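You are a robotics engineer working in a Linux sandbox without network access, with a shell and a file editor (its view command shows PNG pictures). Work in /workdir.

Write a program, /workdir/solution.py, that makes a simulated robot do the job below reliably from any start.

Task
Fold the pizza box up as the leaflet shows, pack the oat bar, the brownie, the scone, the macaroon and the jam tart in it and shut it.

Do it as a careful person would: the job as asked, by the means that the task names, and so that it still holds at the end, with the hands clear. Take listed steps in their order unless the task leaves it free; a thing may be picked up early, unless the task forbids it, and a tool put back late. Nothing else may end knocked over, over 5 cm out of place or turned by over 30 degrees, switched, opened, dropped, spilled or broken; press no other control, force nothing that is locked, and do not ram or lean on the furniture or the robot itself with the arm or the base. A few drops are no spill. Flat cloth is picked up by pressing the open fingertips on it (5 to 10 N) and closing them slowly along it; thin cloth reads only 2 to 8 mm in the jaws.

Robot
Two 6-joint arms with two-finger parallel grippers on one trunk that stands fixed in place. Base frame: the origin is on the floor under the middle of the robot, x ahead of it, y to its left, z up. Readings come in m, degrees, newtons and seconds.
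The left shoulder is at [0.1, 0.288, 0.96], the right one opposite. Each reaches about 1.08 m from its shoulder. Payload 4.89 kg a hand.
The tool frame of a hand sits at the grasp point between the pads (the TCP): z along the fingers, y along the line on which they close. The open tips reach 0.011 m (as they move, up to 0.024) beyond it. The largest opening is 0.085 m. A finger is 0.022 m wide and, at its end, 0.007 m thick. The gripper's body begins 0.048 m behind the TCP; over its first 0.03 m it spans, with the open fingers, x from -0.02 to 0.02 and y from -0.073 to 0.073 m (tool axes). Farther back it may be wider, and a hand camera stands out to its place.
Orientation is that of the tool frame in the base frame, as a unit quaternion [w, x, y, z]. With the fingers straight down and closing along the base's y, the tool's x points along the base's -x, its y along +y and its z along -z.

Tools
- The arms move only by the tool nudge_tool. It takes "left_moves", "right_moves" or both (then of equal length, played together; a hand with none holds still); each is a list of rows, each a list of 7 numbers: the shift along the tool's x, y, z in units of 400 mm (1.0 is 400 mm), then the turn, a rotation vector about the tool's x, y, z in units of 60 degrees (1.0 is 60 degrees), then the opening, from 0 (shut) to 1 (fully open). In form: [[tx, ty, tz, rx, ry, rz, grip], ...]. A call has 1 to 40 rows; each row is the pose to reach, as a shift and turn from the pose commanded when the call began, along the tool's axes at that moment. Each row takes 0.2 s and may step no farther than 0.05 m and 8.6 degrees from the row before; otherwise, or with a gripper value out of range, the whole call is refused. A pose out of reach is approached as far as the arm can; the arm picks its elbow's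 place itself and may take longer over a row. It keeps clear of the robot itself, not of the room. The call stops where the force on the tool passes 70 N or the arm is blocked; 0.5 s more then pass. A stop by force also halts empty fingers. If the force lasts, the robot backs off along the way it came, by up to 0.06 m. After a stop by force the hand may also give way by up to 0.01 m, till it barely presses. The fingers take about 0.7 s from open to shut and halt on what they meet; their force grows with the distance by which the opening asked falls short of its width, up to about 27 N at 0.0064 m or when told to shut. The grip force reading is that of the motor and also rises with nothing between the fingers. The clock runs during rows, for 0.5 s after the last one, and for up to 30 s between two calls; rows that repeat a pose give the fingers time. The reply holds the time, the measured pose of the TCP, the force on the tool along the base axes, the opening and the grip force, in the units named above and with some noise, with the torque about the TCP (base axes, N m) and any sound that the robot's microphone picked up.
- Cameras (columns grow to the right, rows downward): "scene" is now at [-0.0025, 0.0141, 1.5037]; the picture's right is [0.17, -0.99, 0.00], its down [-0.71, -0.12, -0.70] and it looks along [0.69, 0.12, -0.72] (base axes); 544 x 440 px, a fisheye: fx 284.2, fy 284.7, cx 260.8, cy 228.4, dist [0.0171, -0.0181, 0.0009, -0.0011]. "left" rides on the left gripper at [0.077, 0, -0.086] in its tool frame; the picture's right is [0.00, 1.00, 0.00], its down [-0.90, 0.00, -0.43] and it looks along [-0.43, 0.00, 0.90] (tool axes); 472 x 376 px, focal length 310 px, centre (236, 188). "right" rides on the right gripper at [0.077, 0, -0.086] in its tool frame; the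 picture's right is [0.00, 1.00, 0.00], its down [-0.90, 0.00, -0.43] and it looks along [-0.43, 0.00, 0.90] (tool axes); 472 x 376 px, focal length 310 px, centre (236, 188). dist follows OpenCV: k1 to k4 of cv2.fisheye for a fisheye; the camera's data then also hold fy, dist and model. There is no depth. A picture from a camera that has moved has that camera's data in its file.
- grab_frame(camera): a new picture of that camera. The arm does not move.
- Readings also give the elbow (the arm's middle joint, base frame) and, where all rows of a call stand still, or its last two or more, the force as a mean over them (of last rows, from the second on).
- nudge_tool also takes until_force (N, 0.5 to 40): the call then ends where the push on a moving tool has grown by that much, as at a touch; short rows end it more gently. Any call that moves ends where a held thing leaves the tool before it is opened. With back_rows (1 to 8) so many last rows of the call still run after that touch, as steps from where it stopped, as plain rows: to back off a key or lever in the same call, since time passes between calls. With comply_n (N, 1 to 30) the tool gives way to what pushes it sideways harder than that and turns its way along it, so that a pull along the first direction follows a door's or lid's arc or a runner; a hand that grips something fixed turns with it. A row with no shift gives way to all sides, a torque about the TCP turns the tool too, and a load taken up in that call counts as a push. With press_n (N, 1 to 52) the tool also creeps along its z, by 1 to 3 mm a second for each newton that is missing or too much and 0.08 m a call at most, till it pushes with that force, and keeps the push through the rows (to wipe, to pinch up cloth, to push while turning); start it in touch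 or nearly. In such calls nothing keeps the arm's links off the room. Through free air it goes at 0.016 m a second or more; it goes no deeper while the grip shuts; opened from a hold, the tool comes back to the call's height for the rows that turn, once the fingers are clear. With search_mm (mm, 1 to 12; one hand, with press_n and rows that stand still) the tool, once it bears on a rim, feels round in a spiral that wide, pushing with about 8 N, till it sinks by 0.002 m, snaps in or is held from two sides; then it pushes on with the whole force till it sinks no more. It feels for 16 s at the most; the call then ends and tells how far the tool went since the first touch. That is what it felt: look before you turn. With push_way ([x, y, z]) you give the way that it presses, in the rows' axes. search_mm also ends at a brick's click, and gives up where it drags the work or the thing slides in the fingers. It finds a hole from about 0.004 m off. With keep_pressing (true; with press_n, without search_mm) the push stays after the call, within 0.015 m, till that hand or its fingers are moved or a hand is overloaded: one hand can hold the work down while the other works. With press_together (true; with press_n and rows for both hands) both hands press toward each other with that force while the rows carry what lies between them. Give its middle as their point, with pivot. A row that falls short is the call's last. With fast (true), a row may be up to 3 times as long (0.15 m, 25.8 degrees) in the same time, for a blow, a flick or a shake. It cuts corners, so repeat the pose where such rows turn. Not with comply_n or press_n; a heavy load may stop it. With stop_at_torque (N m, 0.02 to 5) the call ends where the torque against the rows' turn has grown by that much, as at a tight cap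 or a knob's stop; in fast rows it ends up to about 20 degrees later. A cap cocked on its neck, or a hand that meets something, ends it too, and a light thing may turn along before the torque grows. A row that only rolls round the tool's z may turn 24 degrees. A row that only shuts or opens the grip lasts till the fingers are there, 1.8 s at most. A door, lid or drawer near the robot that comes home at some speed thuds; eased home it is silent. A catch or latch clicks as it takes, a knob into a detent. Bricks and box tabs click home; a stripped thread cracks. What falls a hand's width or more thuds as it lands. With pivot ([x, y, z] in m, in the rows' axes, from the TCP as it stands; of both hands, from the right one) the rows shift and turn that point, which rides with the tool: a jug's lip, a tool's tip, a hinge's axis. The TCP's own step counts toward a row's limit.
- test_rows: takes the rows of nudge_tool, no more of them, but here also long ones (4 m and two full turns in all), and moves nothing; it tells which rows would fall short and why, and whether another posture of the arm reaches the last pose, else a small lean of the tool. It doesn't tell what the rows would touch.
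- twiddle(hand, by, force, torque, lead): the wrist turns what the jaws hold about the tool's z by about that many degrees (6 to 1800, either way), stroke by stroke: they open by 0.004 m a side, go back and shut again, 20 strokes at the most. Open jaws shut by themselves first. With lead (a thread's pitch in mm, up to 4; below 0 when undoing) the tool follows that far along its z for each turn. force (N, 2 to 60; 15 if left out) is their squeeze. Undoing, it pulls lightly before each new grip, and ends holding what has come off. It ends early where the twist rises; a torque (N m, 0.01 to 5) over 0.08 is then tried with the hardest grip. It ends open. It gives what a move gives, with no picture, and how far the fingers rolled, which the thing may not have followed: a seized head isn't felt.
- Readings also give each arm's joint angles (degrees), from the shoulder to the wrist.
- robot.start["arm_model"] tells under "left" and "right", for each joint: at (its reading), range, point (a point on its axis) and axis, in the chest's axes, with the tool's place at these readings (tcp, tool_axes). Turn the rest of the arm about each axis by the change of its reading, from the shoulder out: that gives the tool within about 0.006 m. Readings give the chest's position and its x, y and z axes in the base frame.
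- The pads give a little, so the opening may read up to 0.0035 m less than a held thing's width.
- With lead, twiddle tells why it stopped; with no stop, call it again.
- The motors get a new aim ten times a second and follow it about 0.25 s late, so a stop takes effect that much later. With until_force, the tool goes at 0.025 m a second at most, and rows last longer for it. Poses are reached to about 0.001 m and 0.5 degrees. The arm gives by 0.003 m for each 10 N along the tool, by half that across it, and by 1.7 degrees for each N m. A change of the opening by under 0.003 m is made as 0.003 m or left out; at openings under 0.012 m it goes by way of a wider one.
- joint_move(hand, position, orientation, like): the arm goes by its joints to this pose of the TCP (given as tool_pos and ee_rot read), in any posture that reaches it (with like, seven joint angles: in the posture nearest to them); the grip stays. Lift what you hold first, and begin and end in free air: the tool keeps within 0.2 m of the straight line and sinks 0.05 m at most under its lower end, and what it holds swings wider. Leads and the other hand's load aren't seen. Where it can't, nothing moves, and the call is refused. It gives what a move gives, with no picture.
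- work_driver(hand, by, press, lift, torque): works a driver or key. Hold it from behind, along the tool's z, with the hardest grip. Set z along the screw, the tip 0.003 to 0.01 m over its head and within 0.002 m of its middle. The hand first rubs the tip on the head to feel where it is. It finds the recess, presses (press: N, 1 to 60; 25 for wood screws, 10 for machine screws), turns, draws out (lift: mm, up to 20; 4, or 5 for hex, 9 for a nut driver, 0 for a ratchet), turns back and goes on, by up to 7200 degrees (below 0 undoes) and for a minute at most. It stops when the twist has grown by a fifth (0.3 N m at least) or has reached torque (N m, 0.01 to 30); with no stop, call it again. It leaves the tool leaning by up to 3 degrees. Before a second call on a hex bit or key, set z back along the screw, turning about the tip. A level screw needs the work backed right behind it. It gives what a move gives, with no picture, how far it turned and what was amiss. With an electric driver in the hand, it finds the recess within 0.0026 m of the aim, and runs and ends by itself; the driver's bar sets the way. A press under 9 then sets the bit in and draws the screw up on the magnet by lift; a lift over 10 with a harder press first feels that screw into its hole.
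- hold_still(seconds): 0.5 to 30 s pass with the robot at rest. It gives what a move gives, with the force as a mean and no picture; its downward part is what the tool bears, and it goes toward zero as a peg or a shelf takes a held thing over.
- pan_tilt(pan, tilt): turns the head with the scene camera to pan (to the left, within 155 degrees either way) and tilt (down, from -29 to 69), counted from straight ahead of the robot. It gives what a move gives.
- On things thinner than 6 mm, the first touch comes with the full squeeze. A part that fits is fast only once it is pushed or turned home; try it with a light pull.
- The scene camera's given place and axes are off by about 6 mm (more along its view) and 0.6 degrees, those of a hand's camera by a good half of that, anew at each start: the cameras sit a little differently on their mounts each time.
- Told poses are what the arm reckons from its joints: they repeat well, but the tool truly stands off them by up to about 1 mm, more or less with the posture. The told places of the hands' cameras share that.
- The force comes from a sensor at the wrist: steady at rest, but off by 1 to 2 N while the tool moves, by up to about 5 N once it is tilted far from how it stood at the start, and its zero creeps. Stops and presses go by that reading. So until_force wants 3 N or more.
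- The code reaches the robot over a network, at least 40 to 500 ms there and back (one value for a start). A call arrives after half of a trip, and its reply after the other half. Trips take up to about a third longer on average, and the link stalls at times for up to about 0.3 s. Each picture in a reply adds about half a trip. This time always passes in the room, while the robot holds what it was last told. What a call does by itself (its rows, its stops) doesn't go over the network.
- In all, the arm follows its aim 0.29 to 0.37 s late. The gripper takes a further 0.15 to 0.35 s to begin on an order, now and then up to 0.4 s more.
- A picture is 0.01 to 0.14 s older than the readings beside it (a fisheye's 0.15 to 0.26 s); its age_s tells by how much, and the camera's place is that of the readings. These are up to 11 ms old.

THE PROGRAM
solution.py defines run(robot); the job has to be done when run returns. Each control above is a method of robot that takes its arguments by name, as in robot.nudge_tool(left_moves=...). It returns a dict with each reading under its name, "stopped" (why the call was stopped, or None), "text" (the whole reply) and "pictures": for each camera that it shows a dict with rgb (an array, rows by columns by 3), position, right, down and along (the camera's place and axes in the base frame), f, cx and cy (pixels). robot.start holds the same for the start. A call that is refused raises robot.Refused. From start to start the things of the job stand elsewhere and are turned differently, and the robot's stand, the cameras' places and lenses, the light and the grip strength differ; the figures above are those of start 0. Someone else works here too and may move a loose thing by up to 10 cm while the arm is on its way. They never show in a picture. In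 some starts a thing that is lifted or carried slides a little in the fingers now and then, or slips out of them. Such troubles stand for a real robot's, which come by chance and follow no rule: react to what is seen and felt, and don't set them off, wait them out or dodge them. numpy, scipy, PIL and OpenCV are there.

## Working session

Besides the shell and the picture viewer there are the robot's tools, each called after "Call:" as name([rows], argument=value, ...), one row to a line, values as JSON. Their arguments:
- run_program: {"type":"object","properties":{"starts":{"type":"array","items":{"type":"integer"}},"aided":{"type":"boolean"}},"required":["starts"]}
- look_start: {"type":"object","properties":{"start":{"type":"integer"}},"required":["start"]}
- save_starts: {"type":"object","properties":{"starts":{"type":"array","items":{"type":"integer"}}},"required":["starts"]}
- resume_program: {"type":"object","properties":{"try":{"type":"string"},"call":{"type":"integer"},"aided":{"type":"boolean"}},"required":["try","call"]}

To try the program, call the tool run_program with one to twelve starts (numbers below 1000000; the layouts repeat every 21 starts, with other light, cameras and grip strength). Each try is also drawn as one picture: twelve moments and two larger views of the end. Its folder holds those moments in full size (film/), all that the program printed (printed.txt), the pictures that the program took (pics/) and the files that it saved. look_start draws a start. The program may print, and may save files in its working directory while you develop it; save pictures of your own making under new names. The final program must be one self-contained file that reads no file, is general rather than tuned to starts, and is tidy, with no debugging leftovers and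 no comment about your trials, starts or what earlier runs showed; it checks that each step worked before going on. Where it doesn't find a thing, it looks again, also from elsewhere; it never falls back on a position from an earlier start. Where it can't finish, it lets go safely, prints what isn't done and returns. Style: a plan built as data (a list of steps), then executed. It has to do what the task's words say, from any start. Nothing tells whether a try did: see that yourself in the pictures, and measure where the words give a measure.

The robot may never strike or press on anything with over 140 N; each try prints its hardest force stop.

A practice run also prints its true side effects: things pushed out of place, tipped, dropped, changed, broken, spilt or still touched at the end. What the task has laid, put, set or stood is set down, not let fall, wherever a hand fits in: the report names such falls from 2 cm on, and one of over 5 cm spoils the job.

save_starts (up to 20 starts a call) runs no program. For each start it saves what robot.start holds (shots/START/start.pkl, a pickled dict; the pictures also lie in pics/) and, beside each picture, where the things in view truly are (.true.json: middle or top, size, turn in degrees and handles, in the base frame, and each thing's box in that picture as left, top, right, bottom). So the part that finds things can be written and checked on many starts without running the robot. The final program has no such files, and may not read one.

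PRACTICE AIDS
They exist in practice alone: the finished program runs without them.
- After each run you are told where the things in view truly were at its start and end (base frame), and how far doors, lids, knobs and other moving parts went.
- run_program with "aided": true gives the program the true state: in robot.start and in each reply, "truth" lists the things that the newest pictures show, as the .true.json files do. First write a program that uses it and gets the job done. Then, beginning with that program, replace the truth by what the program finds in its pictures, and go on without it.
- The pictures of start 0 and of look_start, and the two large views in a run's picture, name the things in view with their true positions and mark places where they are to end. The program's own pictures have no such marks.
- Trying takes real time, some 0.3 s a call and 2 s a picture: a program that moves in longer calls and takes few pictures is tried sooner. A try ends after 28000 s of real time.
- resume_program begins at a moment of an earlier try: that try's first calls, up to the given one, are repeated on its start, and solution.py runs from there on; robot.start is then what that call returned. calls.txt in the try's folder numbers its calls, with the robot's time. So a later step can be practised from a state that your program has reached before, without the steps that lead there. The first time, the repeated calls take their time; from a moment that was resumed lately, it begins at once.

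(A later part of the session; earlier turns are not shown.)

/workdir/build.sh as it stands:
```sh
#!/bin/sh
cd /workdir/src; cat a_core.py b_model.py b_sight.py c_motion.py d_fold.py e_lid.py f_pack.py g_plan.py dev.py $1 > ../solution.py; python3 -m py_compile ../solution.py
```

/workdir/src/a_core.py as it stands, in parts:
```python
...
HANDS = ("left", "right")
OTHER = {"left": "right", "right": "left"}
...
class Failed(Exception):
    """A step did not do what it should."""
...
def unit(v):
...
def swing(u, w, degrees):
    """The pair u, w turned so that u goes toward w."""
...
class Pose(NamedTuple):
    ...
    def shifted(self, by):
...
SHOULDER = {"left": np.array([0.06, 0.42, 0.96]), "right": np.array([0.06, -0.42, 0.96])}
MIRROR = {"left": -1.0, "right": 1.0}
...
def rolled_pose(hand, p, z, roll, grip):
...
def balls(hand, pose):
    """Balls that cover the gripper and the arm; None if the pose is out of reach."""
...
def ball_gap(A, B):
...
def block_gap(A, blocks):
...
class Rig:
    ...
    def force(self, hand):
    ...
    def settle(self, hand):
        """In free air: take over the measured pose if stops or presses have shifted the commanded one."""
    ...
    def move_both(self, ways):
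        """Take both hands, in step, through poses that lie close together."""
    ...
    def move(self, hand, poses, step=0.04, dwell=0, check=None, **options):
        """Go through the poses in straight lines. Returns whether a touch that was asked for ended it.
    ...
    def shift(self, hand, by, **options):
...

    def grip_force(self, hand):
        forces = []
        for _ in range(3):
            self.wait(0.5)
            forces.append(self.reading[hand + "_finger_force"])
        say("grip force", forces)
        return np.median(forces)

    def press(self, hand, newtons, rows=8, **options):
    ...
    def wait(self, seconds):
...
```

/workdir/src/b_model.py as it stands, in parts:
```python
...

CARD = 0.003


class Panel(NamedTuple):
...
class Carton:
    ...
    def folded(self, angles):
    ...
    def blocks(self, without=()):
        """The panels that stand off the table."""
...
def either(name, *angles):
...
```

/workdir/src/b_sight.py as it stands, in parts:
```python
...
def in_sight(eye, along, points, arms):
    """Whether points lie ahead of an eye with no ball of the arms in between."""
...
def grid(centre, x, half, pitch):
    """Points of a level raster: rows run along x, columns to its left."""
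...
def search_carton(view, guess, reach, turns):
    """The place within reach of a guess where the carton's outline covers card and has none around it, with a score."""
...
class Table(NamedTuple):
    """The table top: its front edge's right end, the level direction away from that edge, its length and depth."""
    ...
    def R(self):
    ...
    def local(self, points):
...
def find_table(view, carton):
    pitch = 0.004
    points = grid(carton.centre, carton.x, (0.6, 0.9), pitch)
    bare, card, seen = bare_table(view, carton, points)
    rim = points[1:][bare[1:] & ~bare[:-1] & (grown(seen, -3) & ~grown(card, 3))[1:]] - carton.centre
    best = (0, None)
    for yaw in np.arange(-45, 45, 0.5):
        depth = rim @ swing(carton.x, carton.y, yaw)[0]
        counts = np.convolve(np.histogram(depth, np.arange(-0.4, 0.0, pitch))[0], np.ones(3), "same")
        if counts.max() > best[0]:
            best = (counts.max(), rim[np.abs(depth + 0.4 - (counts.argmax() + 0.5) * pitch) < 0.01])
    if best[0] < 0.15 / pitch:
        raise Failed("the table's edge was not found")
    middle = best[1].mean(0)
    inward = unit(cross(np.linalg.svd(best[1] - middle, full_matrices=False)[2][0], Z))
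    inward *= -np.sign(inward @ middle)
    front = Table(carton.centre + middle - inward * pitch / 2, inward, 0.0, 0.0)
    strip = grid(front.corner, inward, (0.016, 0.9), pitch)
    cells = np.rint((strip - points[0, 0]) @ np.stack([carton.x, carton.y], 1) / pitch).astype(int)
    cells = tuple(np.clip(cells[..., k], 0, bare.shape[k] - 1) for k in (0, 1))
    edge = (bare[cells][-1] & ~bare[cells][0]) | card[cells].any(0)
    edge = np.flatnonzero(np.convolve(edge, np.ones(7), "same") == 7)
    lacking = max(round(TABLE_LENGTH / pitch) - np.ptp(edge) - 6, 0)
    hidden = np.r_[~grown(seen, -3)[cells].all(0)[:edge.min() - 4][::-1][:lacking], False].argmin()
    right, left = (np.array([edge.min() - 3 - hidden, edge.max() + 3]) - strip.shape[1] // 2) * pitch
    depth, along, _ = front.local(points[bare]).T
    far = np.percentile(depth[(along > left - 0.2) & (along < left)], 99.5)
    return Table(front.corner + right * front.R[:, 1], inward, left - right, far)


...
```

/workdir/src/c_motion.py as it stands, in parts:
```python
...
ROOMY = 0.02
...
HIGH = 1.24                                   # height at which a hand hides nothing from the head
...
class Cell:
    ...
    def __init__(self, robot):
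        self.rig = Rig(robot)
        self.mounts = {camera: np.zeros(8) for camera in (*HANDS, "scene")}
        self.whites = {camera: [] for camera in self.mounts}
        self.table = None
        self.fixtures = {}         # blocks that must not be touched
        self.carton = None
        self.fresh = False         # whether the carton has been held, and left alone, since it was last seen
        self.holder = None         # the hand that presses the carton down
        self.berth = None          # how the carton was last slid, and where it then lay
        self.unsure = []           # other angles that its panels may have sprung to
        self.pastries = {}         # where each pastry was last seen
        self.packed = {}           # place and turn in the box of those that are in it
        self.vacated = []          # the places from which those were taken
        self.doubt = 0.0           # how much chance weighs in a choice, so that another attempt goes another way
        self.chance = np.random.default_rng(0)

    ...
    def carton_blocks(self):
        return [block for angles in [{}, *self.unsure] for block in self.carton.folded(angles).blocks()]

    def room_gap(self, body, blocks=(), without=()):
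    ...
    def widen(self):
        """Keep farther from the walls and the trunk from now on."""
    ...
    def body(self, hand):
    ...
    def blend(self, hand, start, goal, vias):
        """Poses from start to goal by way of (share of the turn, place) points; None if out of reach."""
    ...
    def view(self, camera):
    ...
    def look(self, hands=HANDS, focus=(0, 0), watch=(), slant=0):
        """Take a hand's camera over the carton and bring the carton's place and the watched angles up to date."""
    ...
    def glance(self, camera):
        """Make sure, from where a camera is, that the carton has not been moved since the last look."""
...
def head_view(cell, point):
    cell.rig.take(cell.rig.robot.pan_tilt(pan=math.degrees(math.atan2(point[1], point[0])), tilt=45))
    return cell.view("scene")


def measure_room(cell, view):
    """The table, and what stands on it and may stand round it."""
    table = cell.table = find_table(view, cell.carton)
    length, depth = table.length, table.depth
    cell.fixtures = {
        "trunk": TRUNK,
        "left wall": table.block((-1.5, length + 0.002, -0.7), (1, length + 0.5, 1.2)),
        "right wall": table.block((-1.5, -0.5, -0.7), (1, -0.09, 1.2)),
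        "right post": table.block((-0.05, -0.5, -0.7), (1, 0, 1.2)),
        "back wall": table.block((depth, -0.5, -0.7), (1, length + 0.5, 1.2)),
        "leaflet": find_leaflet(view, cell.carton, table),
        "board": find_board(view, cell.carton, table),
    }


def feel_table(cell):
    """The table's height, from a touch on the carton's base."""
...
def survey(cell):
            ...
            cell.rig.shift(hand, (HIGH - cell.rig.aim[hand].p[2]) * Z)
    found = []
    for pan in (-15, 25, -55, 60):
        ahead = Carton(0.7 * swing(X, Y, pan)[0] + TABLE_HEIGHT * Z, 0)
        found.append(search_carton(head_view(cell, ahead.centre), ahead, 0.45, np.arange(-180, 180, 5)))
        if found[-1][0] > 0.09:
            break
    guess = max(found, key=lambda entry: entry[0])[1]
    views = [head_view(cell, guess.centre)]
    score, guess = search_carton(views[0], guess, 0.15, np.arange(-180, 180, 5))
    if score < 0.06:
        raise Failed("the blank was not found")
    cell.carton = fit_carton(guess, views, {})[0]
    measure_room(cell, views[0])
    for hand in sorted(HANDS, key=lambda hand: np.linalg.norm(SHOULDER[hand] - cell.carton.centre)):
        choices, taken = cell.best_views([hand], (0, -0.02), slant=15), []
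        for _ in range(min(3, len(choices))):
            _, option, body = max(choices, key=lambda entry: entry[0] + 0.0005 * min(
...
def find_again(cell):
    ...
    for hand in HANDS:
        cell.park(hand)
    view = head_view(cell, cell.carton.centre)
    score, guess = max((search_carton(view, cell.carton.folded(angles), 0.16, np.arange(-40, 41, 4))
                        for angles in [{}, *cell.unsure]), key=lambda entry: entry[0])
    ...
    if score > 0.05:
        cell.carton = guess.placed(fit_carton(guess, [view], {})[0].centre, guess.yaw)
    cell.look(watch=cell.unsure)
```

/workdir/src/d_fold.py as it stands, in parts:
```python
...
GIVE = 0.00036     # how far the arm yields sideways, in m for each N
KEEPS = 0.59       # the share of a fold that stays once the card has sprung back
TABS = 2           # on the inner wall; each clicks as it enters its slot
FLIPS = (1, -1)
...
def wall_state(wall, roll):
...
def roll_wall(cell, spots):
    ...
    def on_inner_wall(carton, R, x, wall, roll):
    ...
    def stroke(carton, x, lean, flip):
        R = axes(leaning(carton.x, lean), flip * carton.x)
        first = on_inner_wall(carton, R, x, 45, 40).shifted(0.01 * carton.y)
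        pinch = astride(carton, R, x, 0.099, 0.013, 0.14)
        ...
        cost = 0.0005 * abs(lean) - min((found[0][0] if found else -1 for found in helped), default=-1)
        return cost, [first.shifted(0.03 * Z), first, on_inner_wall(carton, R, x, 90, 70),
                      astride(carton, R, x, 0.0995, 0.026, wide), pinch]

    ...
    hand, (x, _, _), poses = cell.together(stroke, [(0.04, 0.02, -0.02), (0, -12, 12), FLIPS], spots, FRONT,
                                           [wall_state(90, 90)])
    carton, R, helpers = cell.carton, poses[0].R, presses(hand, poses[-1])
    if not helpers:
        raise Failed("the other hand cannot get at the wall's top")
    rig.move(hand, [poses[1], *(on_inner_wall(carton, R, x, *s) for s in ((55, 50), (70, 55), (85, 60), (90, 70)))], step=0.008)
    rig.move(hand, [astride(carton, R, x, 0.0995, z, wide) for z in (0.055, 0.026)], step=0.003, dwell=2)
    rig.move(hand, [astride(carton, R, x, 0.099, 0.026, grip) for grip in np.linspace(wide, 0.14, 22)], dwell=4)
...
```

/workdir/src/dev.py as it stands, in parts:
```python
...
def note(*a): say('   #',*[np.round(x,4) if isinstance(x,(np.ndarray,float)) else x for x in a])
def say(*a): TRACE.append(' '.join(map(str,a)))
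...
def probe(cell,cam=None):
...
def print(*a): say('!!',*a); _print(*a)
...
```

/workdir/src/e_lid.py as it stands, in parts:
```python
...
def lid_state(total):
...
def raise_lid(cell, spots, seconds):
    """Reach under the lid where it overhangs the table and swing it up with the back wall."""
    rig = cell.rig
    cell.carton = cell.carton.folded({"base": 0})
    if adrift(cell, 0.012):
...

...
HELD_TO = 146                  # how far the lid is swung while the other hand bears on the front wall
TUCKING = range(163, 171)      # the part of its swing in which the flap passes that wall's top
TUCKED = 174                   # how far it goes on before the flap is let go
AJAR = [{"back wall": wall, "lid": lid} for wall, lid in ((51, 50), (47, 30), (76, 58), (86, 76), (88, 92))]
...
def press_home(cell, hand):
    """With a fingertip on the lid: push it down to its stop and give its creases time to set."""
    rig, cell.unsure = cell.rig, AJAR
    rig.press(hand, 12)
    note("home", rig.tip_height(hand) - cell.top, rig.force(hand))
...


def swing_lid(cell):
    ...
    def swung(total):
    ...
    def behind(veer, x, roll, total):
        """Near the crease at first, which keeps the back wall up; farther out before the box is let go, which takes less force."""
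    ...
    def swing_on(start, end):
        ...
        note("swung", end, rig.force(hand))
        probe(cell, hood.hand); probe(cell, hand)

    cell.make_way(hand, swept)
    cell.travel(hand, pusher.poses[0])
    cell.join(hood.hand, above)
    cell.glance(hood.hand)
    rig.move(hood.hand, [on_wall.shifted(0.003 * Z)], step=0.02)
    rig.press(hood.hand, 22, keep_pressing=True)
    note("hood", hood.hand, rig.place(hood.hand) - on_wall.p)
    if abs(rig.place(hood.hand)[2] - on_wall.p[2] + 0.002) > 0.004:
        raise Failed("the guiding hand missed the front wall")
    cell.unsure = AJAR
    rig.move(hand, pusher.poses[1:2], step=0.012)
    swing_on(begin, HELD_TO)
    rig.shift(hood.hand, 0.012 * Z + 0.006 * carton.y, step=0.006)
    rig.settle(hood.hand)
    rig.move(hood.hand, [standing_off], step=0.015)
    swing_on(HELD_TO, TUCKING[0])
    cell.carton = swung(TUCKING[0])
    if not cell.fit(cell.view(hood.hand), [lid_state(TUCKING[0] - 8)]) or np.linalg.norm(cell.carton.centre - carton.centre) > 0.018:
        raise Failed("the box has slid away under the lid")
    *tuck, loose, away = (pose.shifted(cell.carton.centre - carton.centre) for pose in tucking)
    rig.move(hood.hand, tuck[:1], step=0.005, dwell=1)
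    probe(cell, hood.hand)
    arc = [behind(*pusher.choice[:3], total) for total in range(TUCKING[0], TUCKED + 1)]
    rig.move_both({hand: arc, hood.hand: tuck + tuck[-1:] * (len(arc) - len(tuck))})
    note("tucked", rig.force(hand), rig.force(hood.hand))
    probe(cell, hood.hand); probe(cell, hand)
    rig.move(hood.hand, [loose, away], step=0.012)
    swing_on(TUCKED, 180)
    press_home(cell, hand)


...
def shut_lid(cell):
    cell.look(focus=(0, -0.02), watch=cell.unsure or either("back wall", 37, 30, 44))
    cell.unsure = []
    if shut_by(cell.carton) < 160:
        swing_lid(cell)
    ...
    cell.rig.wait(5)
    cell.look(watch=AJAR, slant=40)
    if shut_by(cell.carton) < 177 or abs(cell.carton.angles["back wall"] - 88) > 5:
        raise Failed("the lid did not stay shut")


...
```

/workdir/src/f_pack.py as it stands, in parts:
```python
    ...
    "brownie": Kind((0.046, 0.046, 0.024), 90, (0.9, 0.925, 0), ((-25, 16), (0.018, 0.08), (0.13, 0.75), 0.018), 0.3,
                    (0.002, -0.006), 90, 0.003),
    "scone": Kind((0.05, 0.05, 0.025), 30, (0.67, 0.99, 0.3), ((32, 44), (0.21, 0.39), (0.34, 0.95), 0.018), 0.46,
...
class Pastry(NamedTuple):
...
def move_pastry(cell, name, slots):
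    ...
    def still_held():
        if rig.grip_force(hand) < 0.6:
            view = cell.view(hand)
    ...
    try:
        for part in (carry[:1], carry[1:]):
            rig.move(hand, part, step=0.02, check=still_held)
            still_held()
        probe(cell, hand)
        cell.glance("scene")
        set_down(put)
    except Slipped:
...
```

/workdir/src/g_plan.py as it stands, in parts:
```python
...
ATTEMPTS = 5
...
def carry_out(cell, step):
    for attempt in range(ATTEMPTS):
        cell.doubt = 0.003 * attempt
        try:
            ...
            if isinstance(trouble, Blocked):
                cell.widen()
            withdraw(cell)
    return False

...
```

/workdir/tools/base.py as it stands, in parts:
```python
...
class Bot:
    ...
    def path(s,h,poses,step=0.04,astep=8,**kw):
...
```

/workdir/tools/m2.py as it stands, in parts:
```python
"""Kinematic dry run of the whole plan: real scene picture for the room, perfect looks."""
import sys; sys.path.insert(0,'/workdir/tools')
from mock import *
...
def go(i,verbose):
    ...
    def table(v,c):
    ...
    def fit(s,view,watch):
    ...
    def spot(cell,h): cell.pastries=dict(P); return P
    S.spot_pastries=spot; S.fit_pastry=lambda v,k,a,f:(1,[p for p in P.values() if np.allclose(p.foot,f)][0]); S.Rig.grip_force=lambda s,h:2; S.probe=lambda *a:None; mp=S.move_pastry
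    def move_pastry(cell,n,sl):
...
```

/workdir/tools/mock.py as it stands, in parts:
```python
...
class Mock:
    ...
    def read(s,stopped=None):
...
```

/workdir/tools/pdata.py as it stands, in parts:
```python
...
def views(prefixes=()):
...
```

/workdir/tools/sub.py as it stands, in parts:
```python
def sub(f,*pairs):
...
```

```bash
cd /workdir; cat > /tmp/q5.py <<'E'
import sys,glob,re,pickle,numpy as np
for n in sys.argv[1:]:
  print(n)
  for d in sorted(glob.glob('/workdir/runs/05[45]_*')):
    t=open(d+'/trace.txt').read()
    if '== pack the '+n not in t: continue
    b=t[t.index('== pack the '+n):]; b=b[:b.index('\n== ')] if '\n== ' in b else b
    b=b[:b.index('!!')] if '!!' in b else b
    L=b.splitlines(); f=lambda l:re.search(r' w0\.0(\S+)',l).group(1)+('s' if 'left the tool' in l else '')
    ch=re.search(r'# pack \D+ (\(.*?\)) \S+ (\[.*\]) (\S+)',b)
    print(' ',d[-3:],ch and ch.groups(),[f(l) for l in L if re.search(r' (grip<move_pastry|move_pastry<|lower<)',l) and ' w0' in l],'!!' in t[t.index('== pack the '+n):].split('\n== ')[0])
E
python3 /tmp/q5.py brownie; grep -h '!! pack' runs/04[5-9]*/trace.txt runs/05*/trace.txt | sed 's/the \(oat bar\|brownie\|scone\|macaroon\|jam tart\)/X/g' | sort | uniq -c
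```

```text
brownie
  212 ('(270, 0, 0, 1, 1, 0)', '[ 0.0015 -0.0005  0.    ]', '1.0') ['644', '644', '644', '427', '427', '427', '427', '427'] False
  213 ('(0, -24, 0, -1, 0, 0.15)', '[0.0015 0.     0.    ]', '-1.0') ['643', '643', '643', '36s', '432', '432', '436', '432', '432', '432', '432', '432'] True
  214 ('(180, 12, 0, -1, 0, 0)', '[0.0005 0.0025 0.    ]', '2.0') ['639', '639', '639', '437', '437', '432', '437', '437'] False
  220 ('(0, 0, 0, -1, 1, 0.15)', '[-0.002   0.0015  0.    ]', '1.0') ['644', '644', '644', '432s', '432', '432', '432', '432', '432'] False
  222 ('(90, 0, 0, 1, 0, 0)', '[-0.0015  0.0005  0.    ]', '-1.0') ['639', '639', '639', '44s', '435', '435', '435', '435', '435'] False
  223 ('(180, 24, 0, -1, 0, 0)', '[ 0.0005 -0.001   0.    ]', '-2.0') ['644', '644', '644', '441', '435s', '429', '429'] True
  224 ('(0, 0, 0, 1, 0, 0)', '[-0.0005  0.      0.    ]', '5.0') ['645', '645', '645', '432s', '432', '437', '437', '437', '437'] False
  225 ('(270, 12, 0, 1, 1, 0)', '[ 0.0015 -0.001   0.    ]', '0.0') ['645', '645', '645', '441s', '441', '435', '435', '441', '435'] False
  226 ('(270, -34, 12, -1, 0, 0)', '[-0.001 -0.002  0.   ]', '1.0') ['645', '645', '645', '425', '425', '425', '425', '425'] False
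  227 ('(180, 12, 0, 1, 0, 0.15)', '[ 0.     -0.0005  0.    ]', '-2.0') ['641', '641', '641', '428', '428', '428', '428', '428'] False
  228 ('(270, 0, 0, 1, 1, 0)', '[0.001  0.0025 0.    ]', '-2.0') ['645', '645', '645', '416', '416', '416', '416', '416'] False
  229 ('(270, 0, 0, 1, 1, 0)', '[-0.0005  0.001   0.    ]', '1.0') ['644', '644', '644', '424', '424', '424', '424', '424'] False
  315 ('(180, 180, 12, 0, 0, 0)', '[ 0.     -0.0015  0.    ]', '0.0') ['645', '645', '645', '432', '432', '432', '432', '432'] False
  316 ('(0, 0, -24, 0, 0, 0)', '[ 0.0005 -0.001   0.    ]', '1.0') ['643', '643', '643', '436s', '44', '44', '44', '436', '44', '436', '436', '436'] True
  318 ('(180, 0, -24, 0, 0, 0.15)', '[ 0.0005 -0.0025  0.    ]', '2.0') ['644', '644', '644', '425', '425', '425', '425', '425'] False
  320 ('(0, 0, 0, 0, 0, 0)', '[0.    0.001 0.   ]', '6.0') ['644', '644', '644', '432s', '428', '432', '432', '432', '428'] False
  322 ('(180, 0, -24, 0, 1, 0.15)', '[ 0.     -0.0005  0.    ]', '5.0') ['64', '64', '64', '435', '432', '432', '432', '432'] False
  331 ('(180, 270, -34, 12, 0, 0)', '[-0.002  -0.0015  0.    ]', '3.0') ['645', '645', '645', '435', '435', '435', '435', '435'] False
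  335 ('(180, 90, 12, 0, 0, 0)', '[0.0005 0.     0.    ]', '-3.0') ['64', '64', '64', '436', '436', '436', '436', '436'] False
  339 ('(0, 0, -34, 22, 0, 0)', '[0.001 0.    0.   ]', '-1.0') ['644', '644', '644', '424', '424', '424', '424', '424s', '424'] False
  352 ('(180, 90, 34, 22, 0, 0)', '[0. 0. 0.]', '0.0') ['645', '645', '645', '435s', '432', '432', '432', '432', '432'] False
  356 ('(180, 90, 12, 0, 0, 0)', '[ 0.002  -0.0005  0.    ]', '0.0') ['644', '644', '644', '435s', '441', '441', '441', '435', '435', '435', '435', '435'] True
      8 !! pack X: X is not between the fingers
      1 !! pack X: X is not where it was
      3 !! pack X: something is in the way of X
      2 !! pack X: the fingers came down on X
      5 !! pack X: the fingers have no room to take X to a free place
```

```bash
cd /workdir; cat tools/sub.py; cp -r src /tmp/src_055; cat > /tmp/e1.py <<'E'
import sys; sys.path.insert(0,'/workdir/tools')
from sub import *
sub('a_core.py','''    def grip_force(self, hand):
        forces = []
        for _ in range(3):
            self.wait(0.5)
            forces.append(self.reading[hand + "_finger_force"])
        say("grip force", forces)
        return np.median(forces)
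''','''    def feels_load(self, hand):
        """Whether the fingers press on something."""
        for _ in range(3):
            self.wait(0.5)
            say("grip force", self.reading[hand + "_finger_force"])
            if self.reading[hand + "_finger_force"] > 0.6:
                return True
        return False
''')
sub('f_pack.py','if rig.grip_force(hand) < 0.6:','if not rig.feels_load(hand):',
'''        for part in (carry[:1], carry[1:]):
            rig.move(hand, part, step=0.02, check=still_held)
            still_held()
        probe(cell, hand)
        cell.glance("scene")
''','''        rig.move(hand, carry[:1], step=0.02, check=still_held)
        still_held()
        rig.move(hand, carry[1:], step=0.02, check=still_held)
        cell.glance("scene")
        probe(cell, hand)
        still_held()
''','(0.002, -0.006), 90, 0.003)','(0.002, -0.006), 90, 0.0038)')
sub('c_motion.py','''        self.unsure = []           # other angles that its panels may have sprung to
''','''        self.springs = []          # angles that its panels may spring to if the work on them is broken off
        self.unsure = []           # those that they may have sprung to by now
''','''        return [block for angles in [{}, *self.unsure] for block in self.carton.folded(angles).blocks()]
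''','''        """The carton's panels as they should stand, and as they may have sprung wherever no hand is."""
        arms = np.vstack([self.body(hand) for hand in HANDS])
        sprung = [block for angles in self.unsure for block in self.carton.folded(angles).blocks()]
        return self.carton.blocks() + [block for block in sprung if block_gap(arms, [block]) > 0.005]
''','''                    self.fresh = False
                    return option.hand''','''                    self.fresh = False
                    self.springs = [{name: KEEPS * angle for name, angle in state.items()} for state in states]
                    return option.hand''',
'''    return cell.view("scene")

''','''    return cell.view("scene")


def clear_view(cell, centre):
    """A head view of a place, after swinging in toward the middle any arm that hides what lies round it."""
    eye, points = head_view(cell, centre).place, grid(centre, X, (0.25, 0.25), 0.05)
    for hand in HANDS:
        now, other, fixtures = cell.rig.aim[hand], cell.body(OTHER[hand]), list(cell.fixtures.values())
        best = (in_sight(eye, unit(centre - eye), points, cell.body(hand)).mean() + 0.1, [])
        for bearing in (15, 30):
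            p = SHOULDER[hand] + 0.38 * swing(X, Y, MIRROR[hand] * bearing)[0]
            way = cell.blend(hand, now, rolled_pose(hand, np.array([p[0], p[1], HIGH]), -Z, 0, now.grip), [])
            bodies = [balls(hand, pose) for pose in way or ()]
            if bodies and all(min(ball_gap(body, other), block_gap(body, fixtures)) > ROOMY for body in bodies):
                best = max(best, (in_sight(eye, unit(centre - eye), points, bodies[-1]).mean(), way), key=lambda entry: entry[0])
        cell.rig.move(hand, best[1], step=0.045)
    return cell.view("scene")

''','''    views = [head_view(cell, guess.centre)]
    score, guess = search_carton(views[0], guess, 0.15,''','''    views = [clear_view(cell, guess.centre)]
    score, guess = search_carton(views[0], guess, 0.25,''',
'''    view = head_view(cell, cell.carton.centre)
    score''','''    view = clear_view(cell, cell.carton.centre)
    score''','''    cell.look(watch=cell.unsure)''','''    cell.look(watch=cell.unsure)
    cell.unsure = []''')
sub('d_fold.py','''KEEPS = 0.59       # the share of a fold that stays once the card has sprung back
''','',
'''on_inner_wall(carton, R, x, 45, 40).shifted(0.01 * carton.y)''','''on_inner_wall(carton, R, x, 35, 36).shifted(0.015 * carton.y)''',
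'''return cost, [first.shifted(0.03 * Z), first,''','''return cost, [first.shifted(0.04 * Z), first,''',
'''    rig.move(hand, [poses[1], *(on_inner_wall(carton, R, x, *s) for s in ((55, 50), (70, 55), (85, 60), (90, 70)))], step=0.008)
''','''    raising = [on_inner_wall(carton, R, x, *state) for state in ((45, 42), (55, 50), (70, 55), (85, 60), (90, 70))]
    rig.move(hand, [poses[1], *raising], step=0.008)
''','''                                           [wall_state(90, 90)])
''','''                                           [wall_state(86, roll) for roll in (62, 110)])
''')
sub('b_model.py','''CARD = 0.003
''','''CARD = 0.003
KEEPS = 0.59     # the share of a fold that stays once the card has sprung back
''')
sub('b_sight.py','''    return Table(front.corner + right * front.R[:, 1], inward, left - right, far)
''','''    table = Table(front.corner + right * front.R[:, 1], inward, left - right, far)
    depth, along, _ = table.local(np.zeros(3))
    if depth > -0.2 or not 0 < along < table.length:
        raise Failed("the table was not found in front of the robot")
    return table
''')
sub('g_plan.py','''    for attempt in range(ATTEMPTS):
''','''    cell.springs = []
    for attempt in range(ATTEMPTS):
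''','''                cell.widen()
''','''                cell.widen()
            cell.unsure = cell.springs
''')
sub('e_lid.py','''    rig, cell.unsure = cell.rig, AJAR
''','''    rig = cell.rig
''','''    cell.unsure = AJAR
    rig.move(hand, pusher.poses[1:2], step=0.012)
    swing_on(begin, HELD_TO)
    rig.shift(hood.hand, 0.012 * Z + 0.006 * carton.y, step=0.006)
    rig.settle(hood.hand)
    rig.move(hood.hand, [standing_off], step=0.015)
    swing_on(HELD_TO, TUCKING[0])
    cell.carton = swung(TUCKING[0])
    if not cell.fit(cell.view(hood.hand), [lid_state(TUCKING[0] - 8)]) or np.linalg.norm(cell.carton.centre - carton.centre) > 0.018:
        raise Failed("the box has slid away under the lid")
    *tuck, loose, away = (pose.shifted(cell.carton.centre - carton.centre) for pose in tucking)
    rig.move(hood.hand, tuck[:1], step=0.005, dwell=1)
    probe(cell, hood.hand)
    arc = [behind(*pusher.choice[:3], total) for total in range(TUCKING[0], TUCKED + 1)]
    rig.move_both({hand: arc, hood.hand: tuck + tuck[-1:] * (len(arc) - len(tuck))})
    note("tucked", rig.force(hand), rig.force(hood.hand))
    probe(cell, hood.hand); probe(cell, hand)
    rig.move(hood.hand, [loose, away], step=0.012)
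    swing_on(TUCKED, 180)
    press_home(cell, hand)
''','''    cell.springs = AJAR
    try:
        rig.move(hand, pusher.poses[1:2], step=0.012)
        swing_on(begin, HELD_TO)
        rig.shift(hood.hand, 0.012 * Z + 0.006 * carton.y, step=0.006)
        rig.settle(hood.hand)
        rig.move(hood.hand, [standing_off], step=0.015)
        swing_on(HELD_TO, TUCKING[0])
        tuck_in()
        swing_on(TUCKED, 180)
        press_home(cell, hand)
    finally:
        reached = np.argmin([np.linalg.norm(pose.p - rig.aim[hand].p) for pose in pusher.poses])
        rig.move(hand, pusher.poses[:reached][::-1], step=0.02)
        rig.trail[hand].clear()
        rig.trail[hood.hand].clear()
''','''        probe(cell, hood.hand); probe(cell, hand)

    cell.make_way''','''        probe(cell, hood.hand); probe(cell, hand)

    def tuck_in():
        cell.carton = swung(TUCKING[0])
        seen = cell.fit(cell.view(hood.hand), [lid_state(TUCKING[0] - 8)])
        slid = cell.carton.centre - carton.centre
        if not seen or np.linalg.norm(slid) > 0.018:
            raise Failed("the box has slid away under the lid")
        *tuck, loose, away = (pose.shifted(slid) for pose in tucking)
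        rig.move(hood.hand, tuck[:1], step=0.005, dwell=1)
        arc = [behind(*pusher.choice[:3], total) for total in range(TUCKING[0], TUCKED + 1)]
        rig.move_both({hand: arc, hood.hand: tuck + tuck[-1:] * (len(arc) - len(tuck))})
        note("tucked", rig.force(hand), rig.force(hood.hand))
        rig.move(hood.hand, [loose, away], step=0.012)

    cell.make_way''','''    cell.look(focus=(0, -0.02), watch=cell.unsure or either("back wall", 37, 30, 44))
    cell.unsure = []
''','''    cell.look(focus=(0, -0.02), watch=cell.springs or either("back wall", 37, 30, 44))
''','''    cell.look(watch=AJAR, slant=40)
''','''    cell.springs = cell.unsure = AJAR
    cell.look(watch=AJAR, slant=40)
    cell.unsure = []
''')
E
python3 /tmp/e1.py && sed -i 's/S.Rig.grip_force=lambda s,h:2/S.Rig.feels_load=lambda s,h:True/' tools/m2.py && ./build.sh && cat tools/all.sh && python3 tools/m2.py 14v | cut -c1-150
```

```text
def sub(f,*pairs):
    f='/workdir/src/'+f; s=open(f).read()
    for a,b in zip(pairs[::2],pairs[1::2]):
        assert a in s,(f,a); s=s.replace(a,b)
    open(f,'w').write(s)
def between(f,a,b,new):
    f='/workdir/src/'+f; s=open(f).read(); i=s.index(a); j=s.index(b,i) if b else len(s); open(f,'w').write(s[:i]+new+s[j:])
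#!/bin/sh
cd /workdir; python3 tools/m2.py 0 1 2 3 4 5 6 7 8 9 10 > /tmp/m2a.txt 2>&1 & python3 tools/m2.py 11 12 13 14 15 16 17 18 19 20 > /tmp/m2b.txt 2>&1; wait; cat /tmp/m2a.txt /tmp/m2b.txt | cut -c1-200
T52 cpu0.6 find the blank r(0, 0, 1)g48 []
T127 cpu1.3 fold the near side up l(-0.07, 5, 0, 1)H21 l(-0.05, 28, 0, 1)H43 [(47, 78), (44, 85), (17, 69)]
T158 cpu0.4 draw the blank to the table's edge r(0, 0, 1)g60 [(29, 94), (24, 60)]
T233 cpu1.0 fold the far side up r(-0.05, -8, 0, -1)H29 r(-0.05, -12, -28, -1)k31 [(21, 58), (19, 57), (14, 59)]
T275 cpu0.3 fold the far front ear in r(1, 0)H16 [(19, 65)]
T323 cpu0.4 fold the near front ear in l(-1, 0)H32 [(36, 116)]
T371 cpu0.3 fold the near back ear in r(-1, -8)H29 [(16, 54)]
T407 cpu0.3 fold the far back ear in r(1, 0)k39 [(18, 58)]
T487 cpu0.8 stand the front wall up l(0, 0, 12, 1)H38 l(22, 28, 1)H40 [(18, 80), (36, 109)]
T555 cpu0.8 roll the front wall over its ears and lock it r(0.04, 12, 1)H37 [(31, 68)]
T583 cpu0.4 bring the lid within reach of both hands r(0, 0, 1)g65 [(54, 82), (36, 56)]
T631 cpu1.1 fold the back wall up r(-35, 56, 0)H92 [(14, 59), (12, 72)]
T649 cpu0.7 lay the lid on the table r(0, 0, 1)k72 [(27, 66)]
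T714 cpu1.6 fold the near wing up l(-0.05, 0, -12, -1)H20 l(-0.05, 0, -15, -1)k21 [(9, 59), (9, 59), (9, 59)]
T800 cpu1.1 fold the far wing up r(-0.05, 5, 0, -1)H26 r(-0.05, 0, 0, -1)k34 [(26, 59), (26, 60), (15, 80)]
T851 cpu0.6 fold the flap up r(0, 0, 0, 1)k63 r(0, 0, 0, 1)k31 [(17, 68), (16, 80)]
T902 cpu1.1 raise the lid r(-35, 56, 90)H78 [(9, 58), (27, 58)]
T927 cpu0.4 push the box fully onto the table r(0, 0, 1)g65 [(39, 54), (52, 136)]
T959 cpu1.7 pack the oat bar r(180, 0, 0, 0, 0, 0)g11 [(52, 136)]
T993 cpu1.6 pack the brownie r(0, 90, 0, 0, 0, 0)g12 [(52, 136)]
T1039 cpu3.3 pack the scone r(180, 120, 0, 0, 0, 0)g10 [(52, 136)]
T1078 cpu3.8 pack the macaroon r(0, 60, 0, 0, 0, 0)g13 [(45, 61)]
T1115 cpu4.0 pack the jam tart r(0, 150, 0, 0, 0, 0)g12 [(52, 136)]
T1116 cpu0.1 see that all five are in the box []
lid (0, 0, 30, 0.04) (-0.045, 24, 0, 1) 27 22 594
T1187 cpu3.2 shut the lid [(59, 104), (5, 14), (85, 81)]
T1194 cpu0.0 take the hands away []
14 ok sim 1194 calls 773 cpu 31 looks 40 weakest [(5, 14), (9, 59), (9, 59)]
```

```bash
cd /workdir && ls && wc -l src/*.py solution.py && cat build.sh && cat tools/all.sh
```

```text
__pycache__
build.sh
pics
runs
shots
solution.py
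src
start0
tools
view
   347 src/a_core.py
   117 src/b_model.py
   332 src/b_sight.py
   509 src/c_motion.py
   284 src/d_fold.py
    96 src/dev.py
   292 src/e_lid.py
    33 src/exp.py
   333 src/f_pack.py
    81 src/g_plan.py
    29 src/res.py
  2391 solution.py
  4844 total
#!/bin/sh
cd /workdir/src; cat a_core.py b_model.py b_sight.py c_motion.py d_fold.py e_lid.py f_pack.py g_plan.py dev.py $1 > ../solution.py; python3 -m py_compile ../solution.py
#!/bin/sh
cd /workdir; python3 tools/m2.py 0 1 2 3 4 5 6 7 8 9 10 > /tmp/m2a.txt 2>&1 & python3 tools/m2.py 11 12 13 14 15 16 17 18 19 20 > /tmp/m2b.txt 2>&1; wait; cat /tmp/m2a.txt /tmp/m2b.txt | cut -c1-200
```

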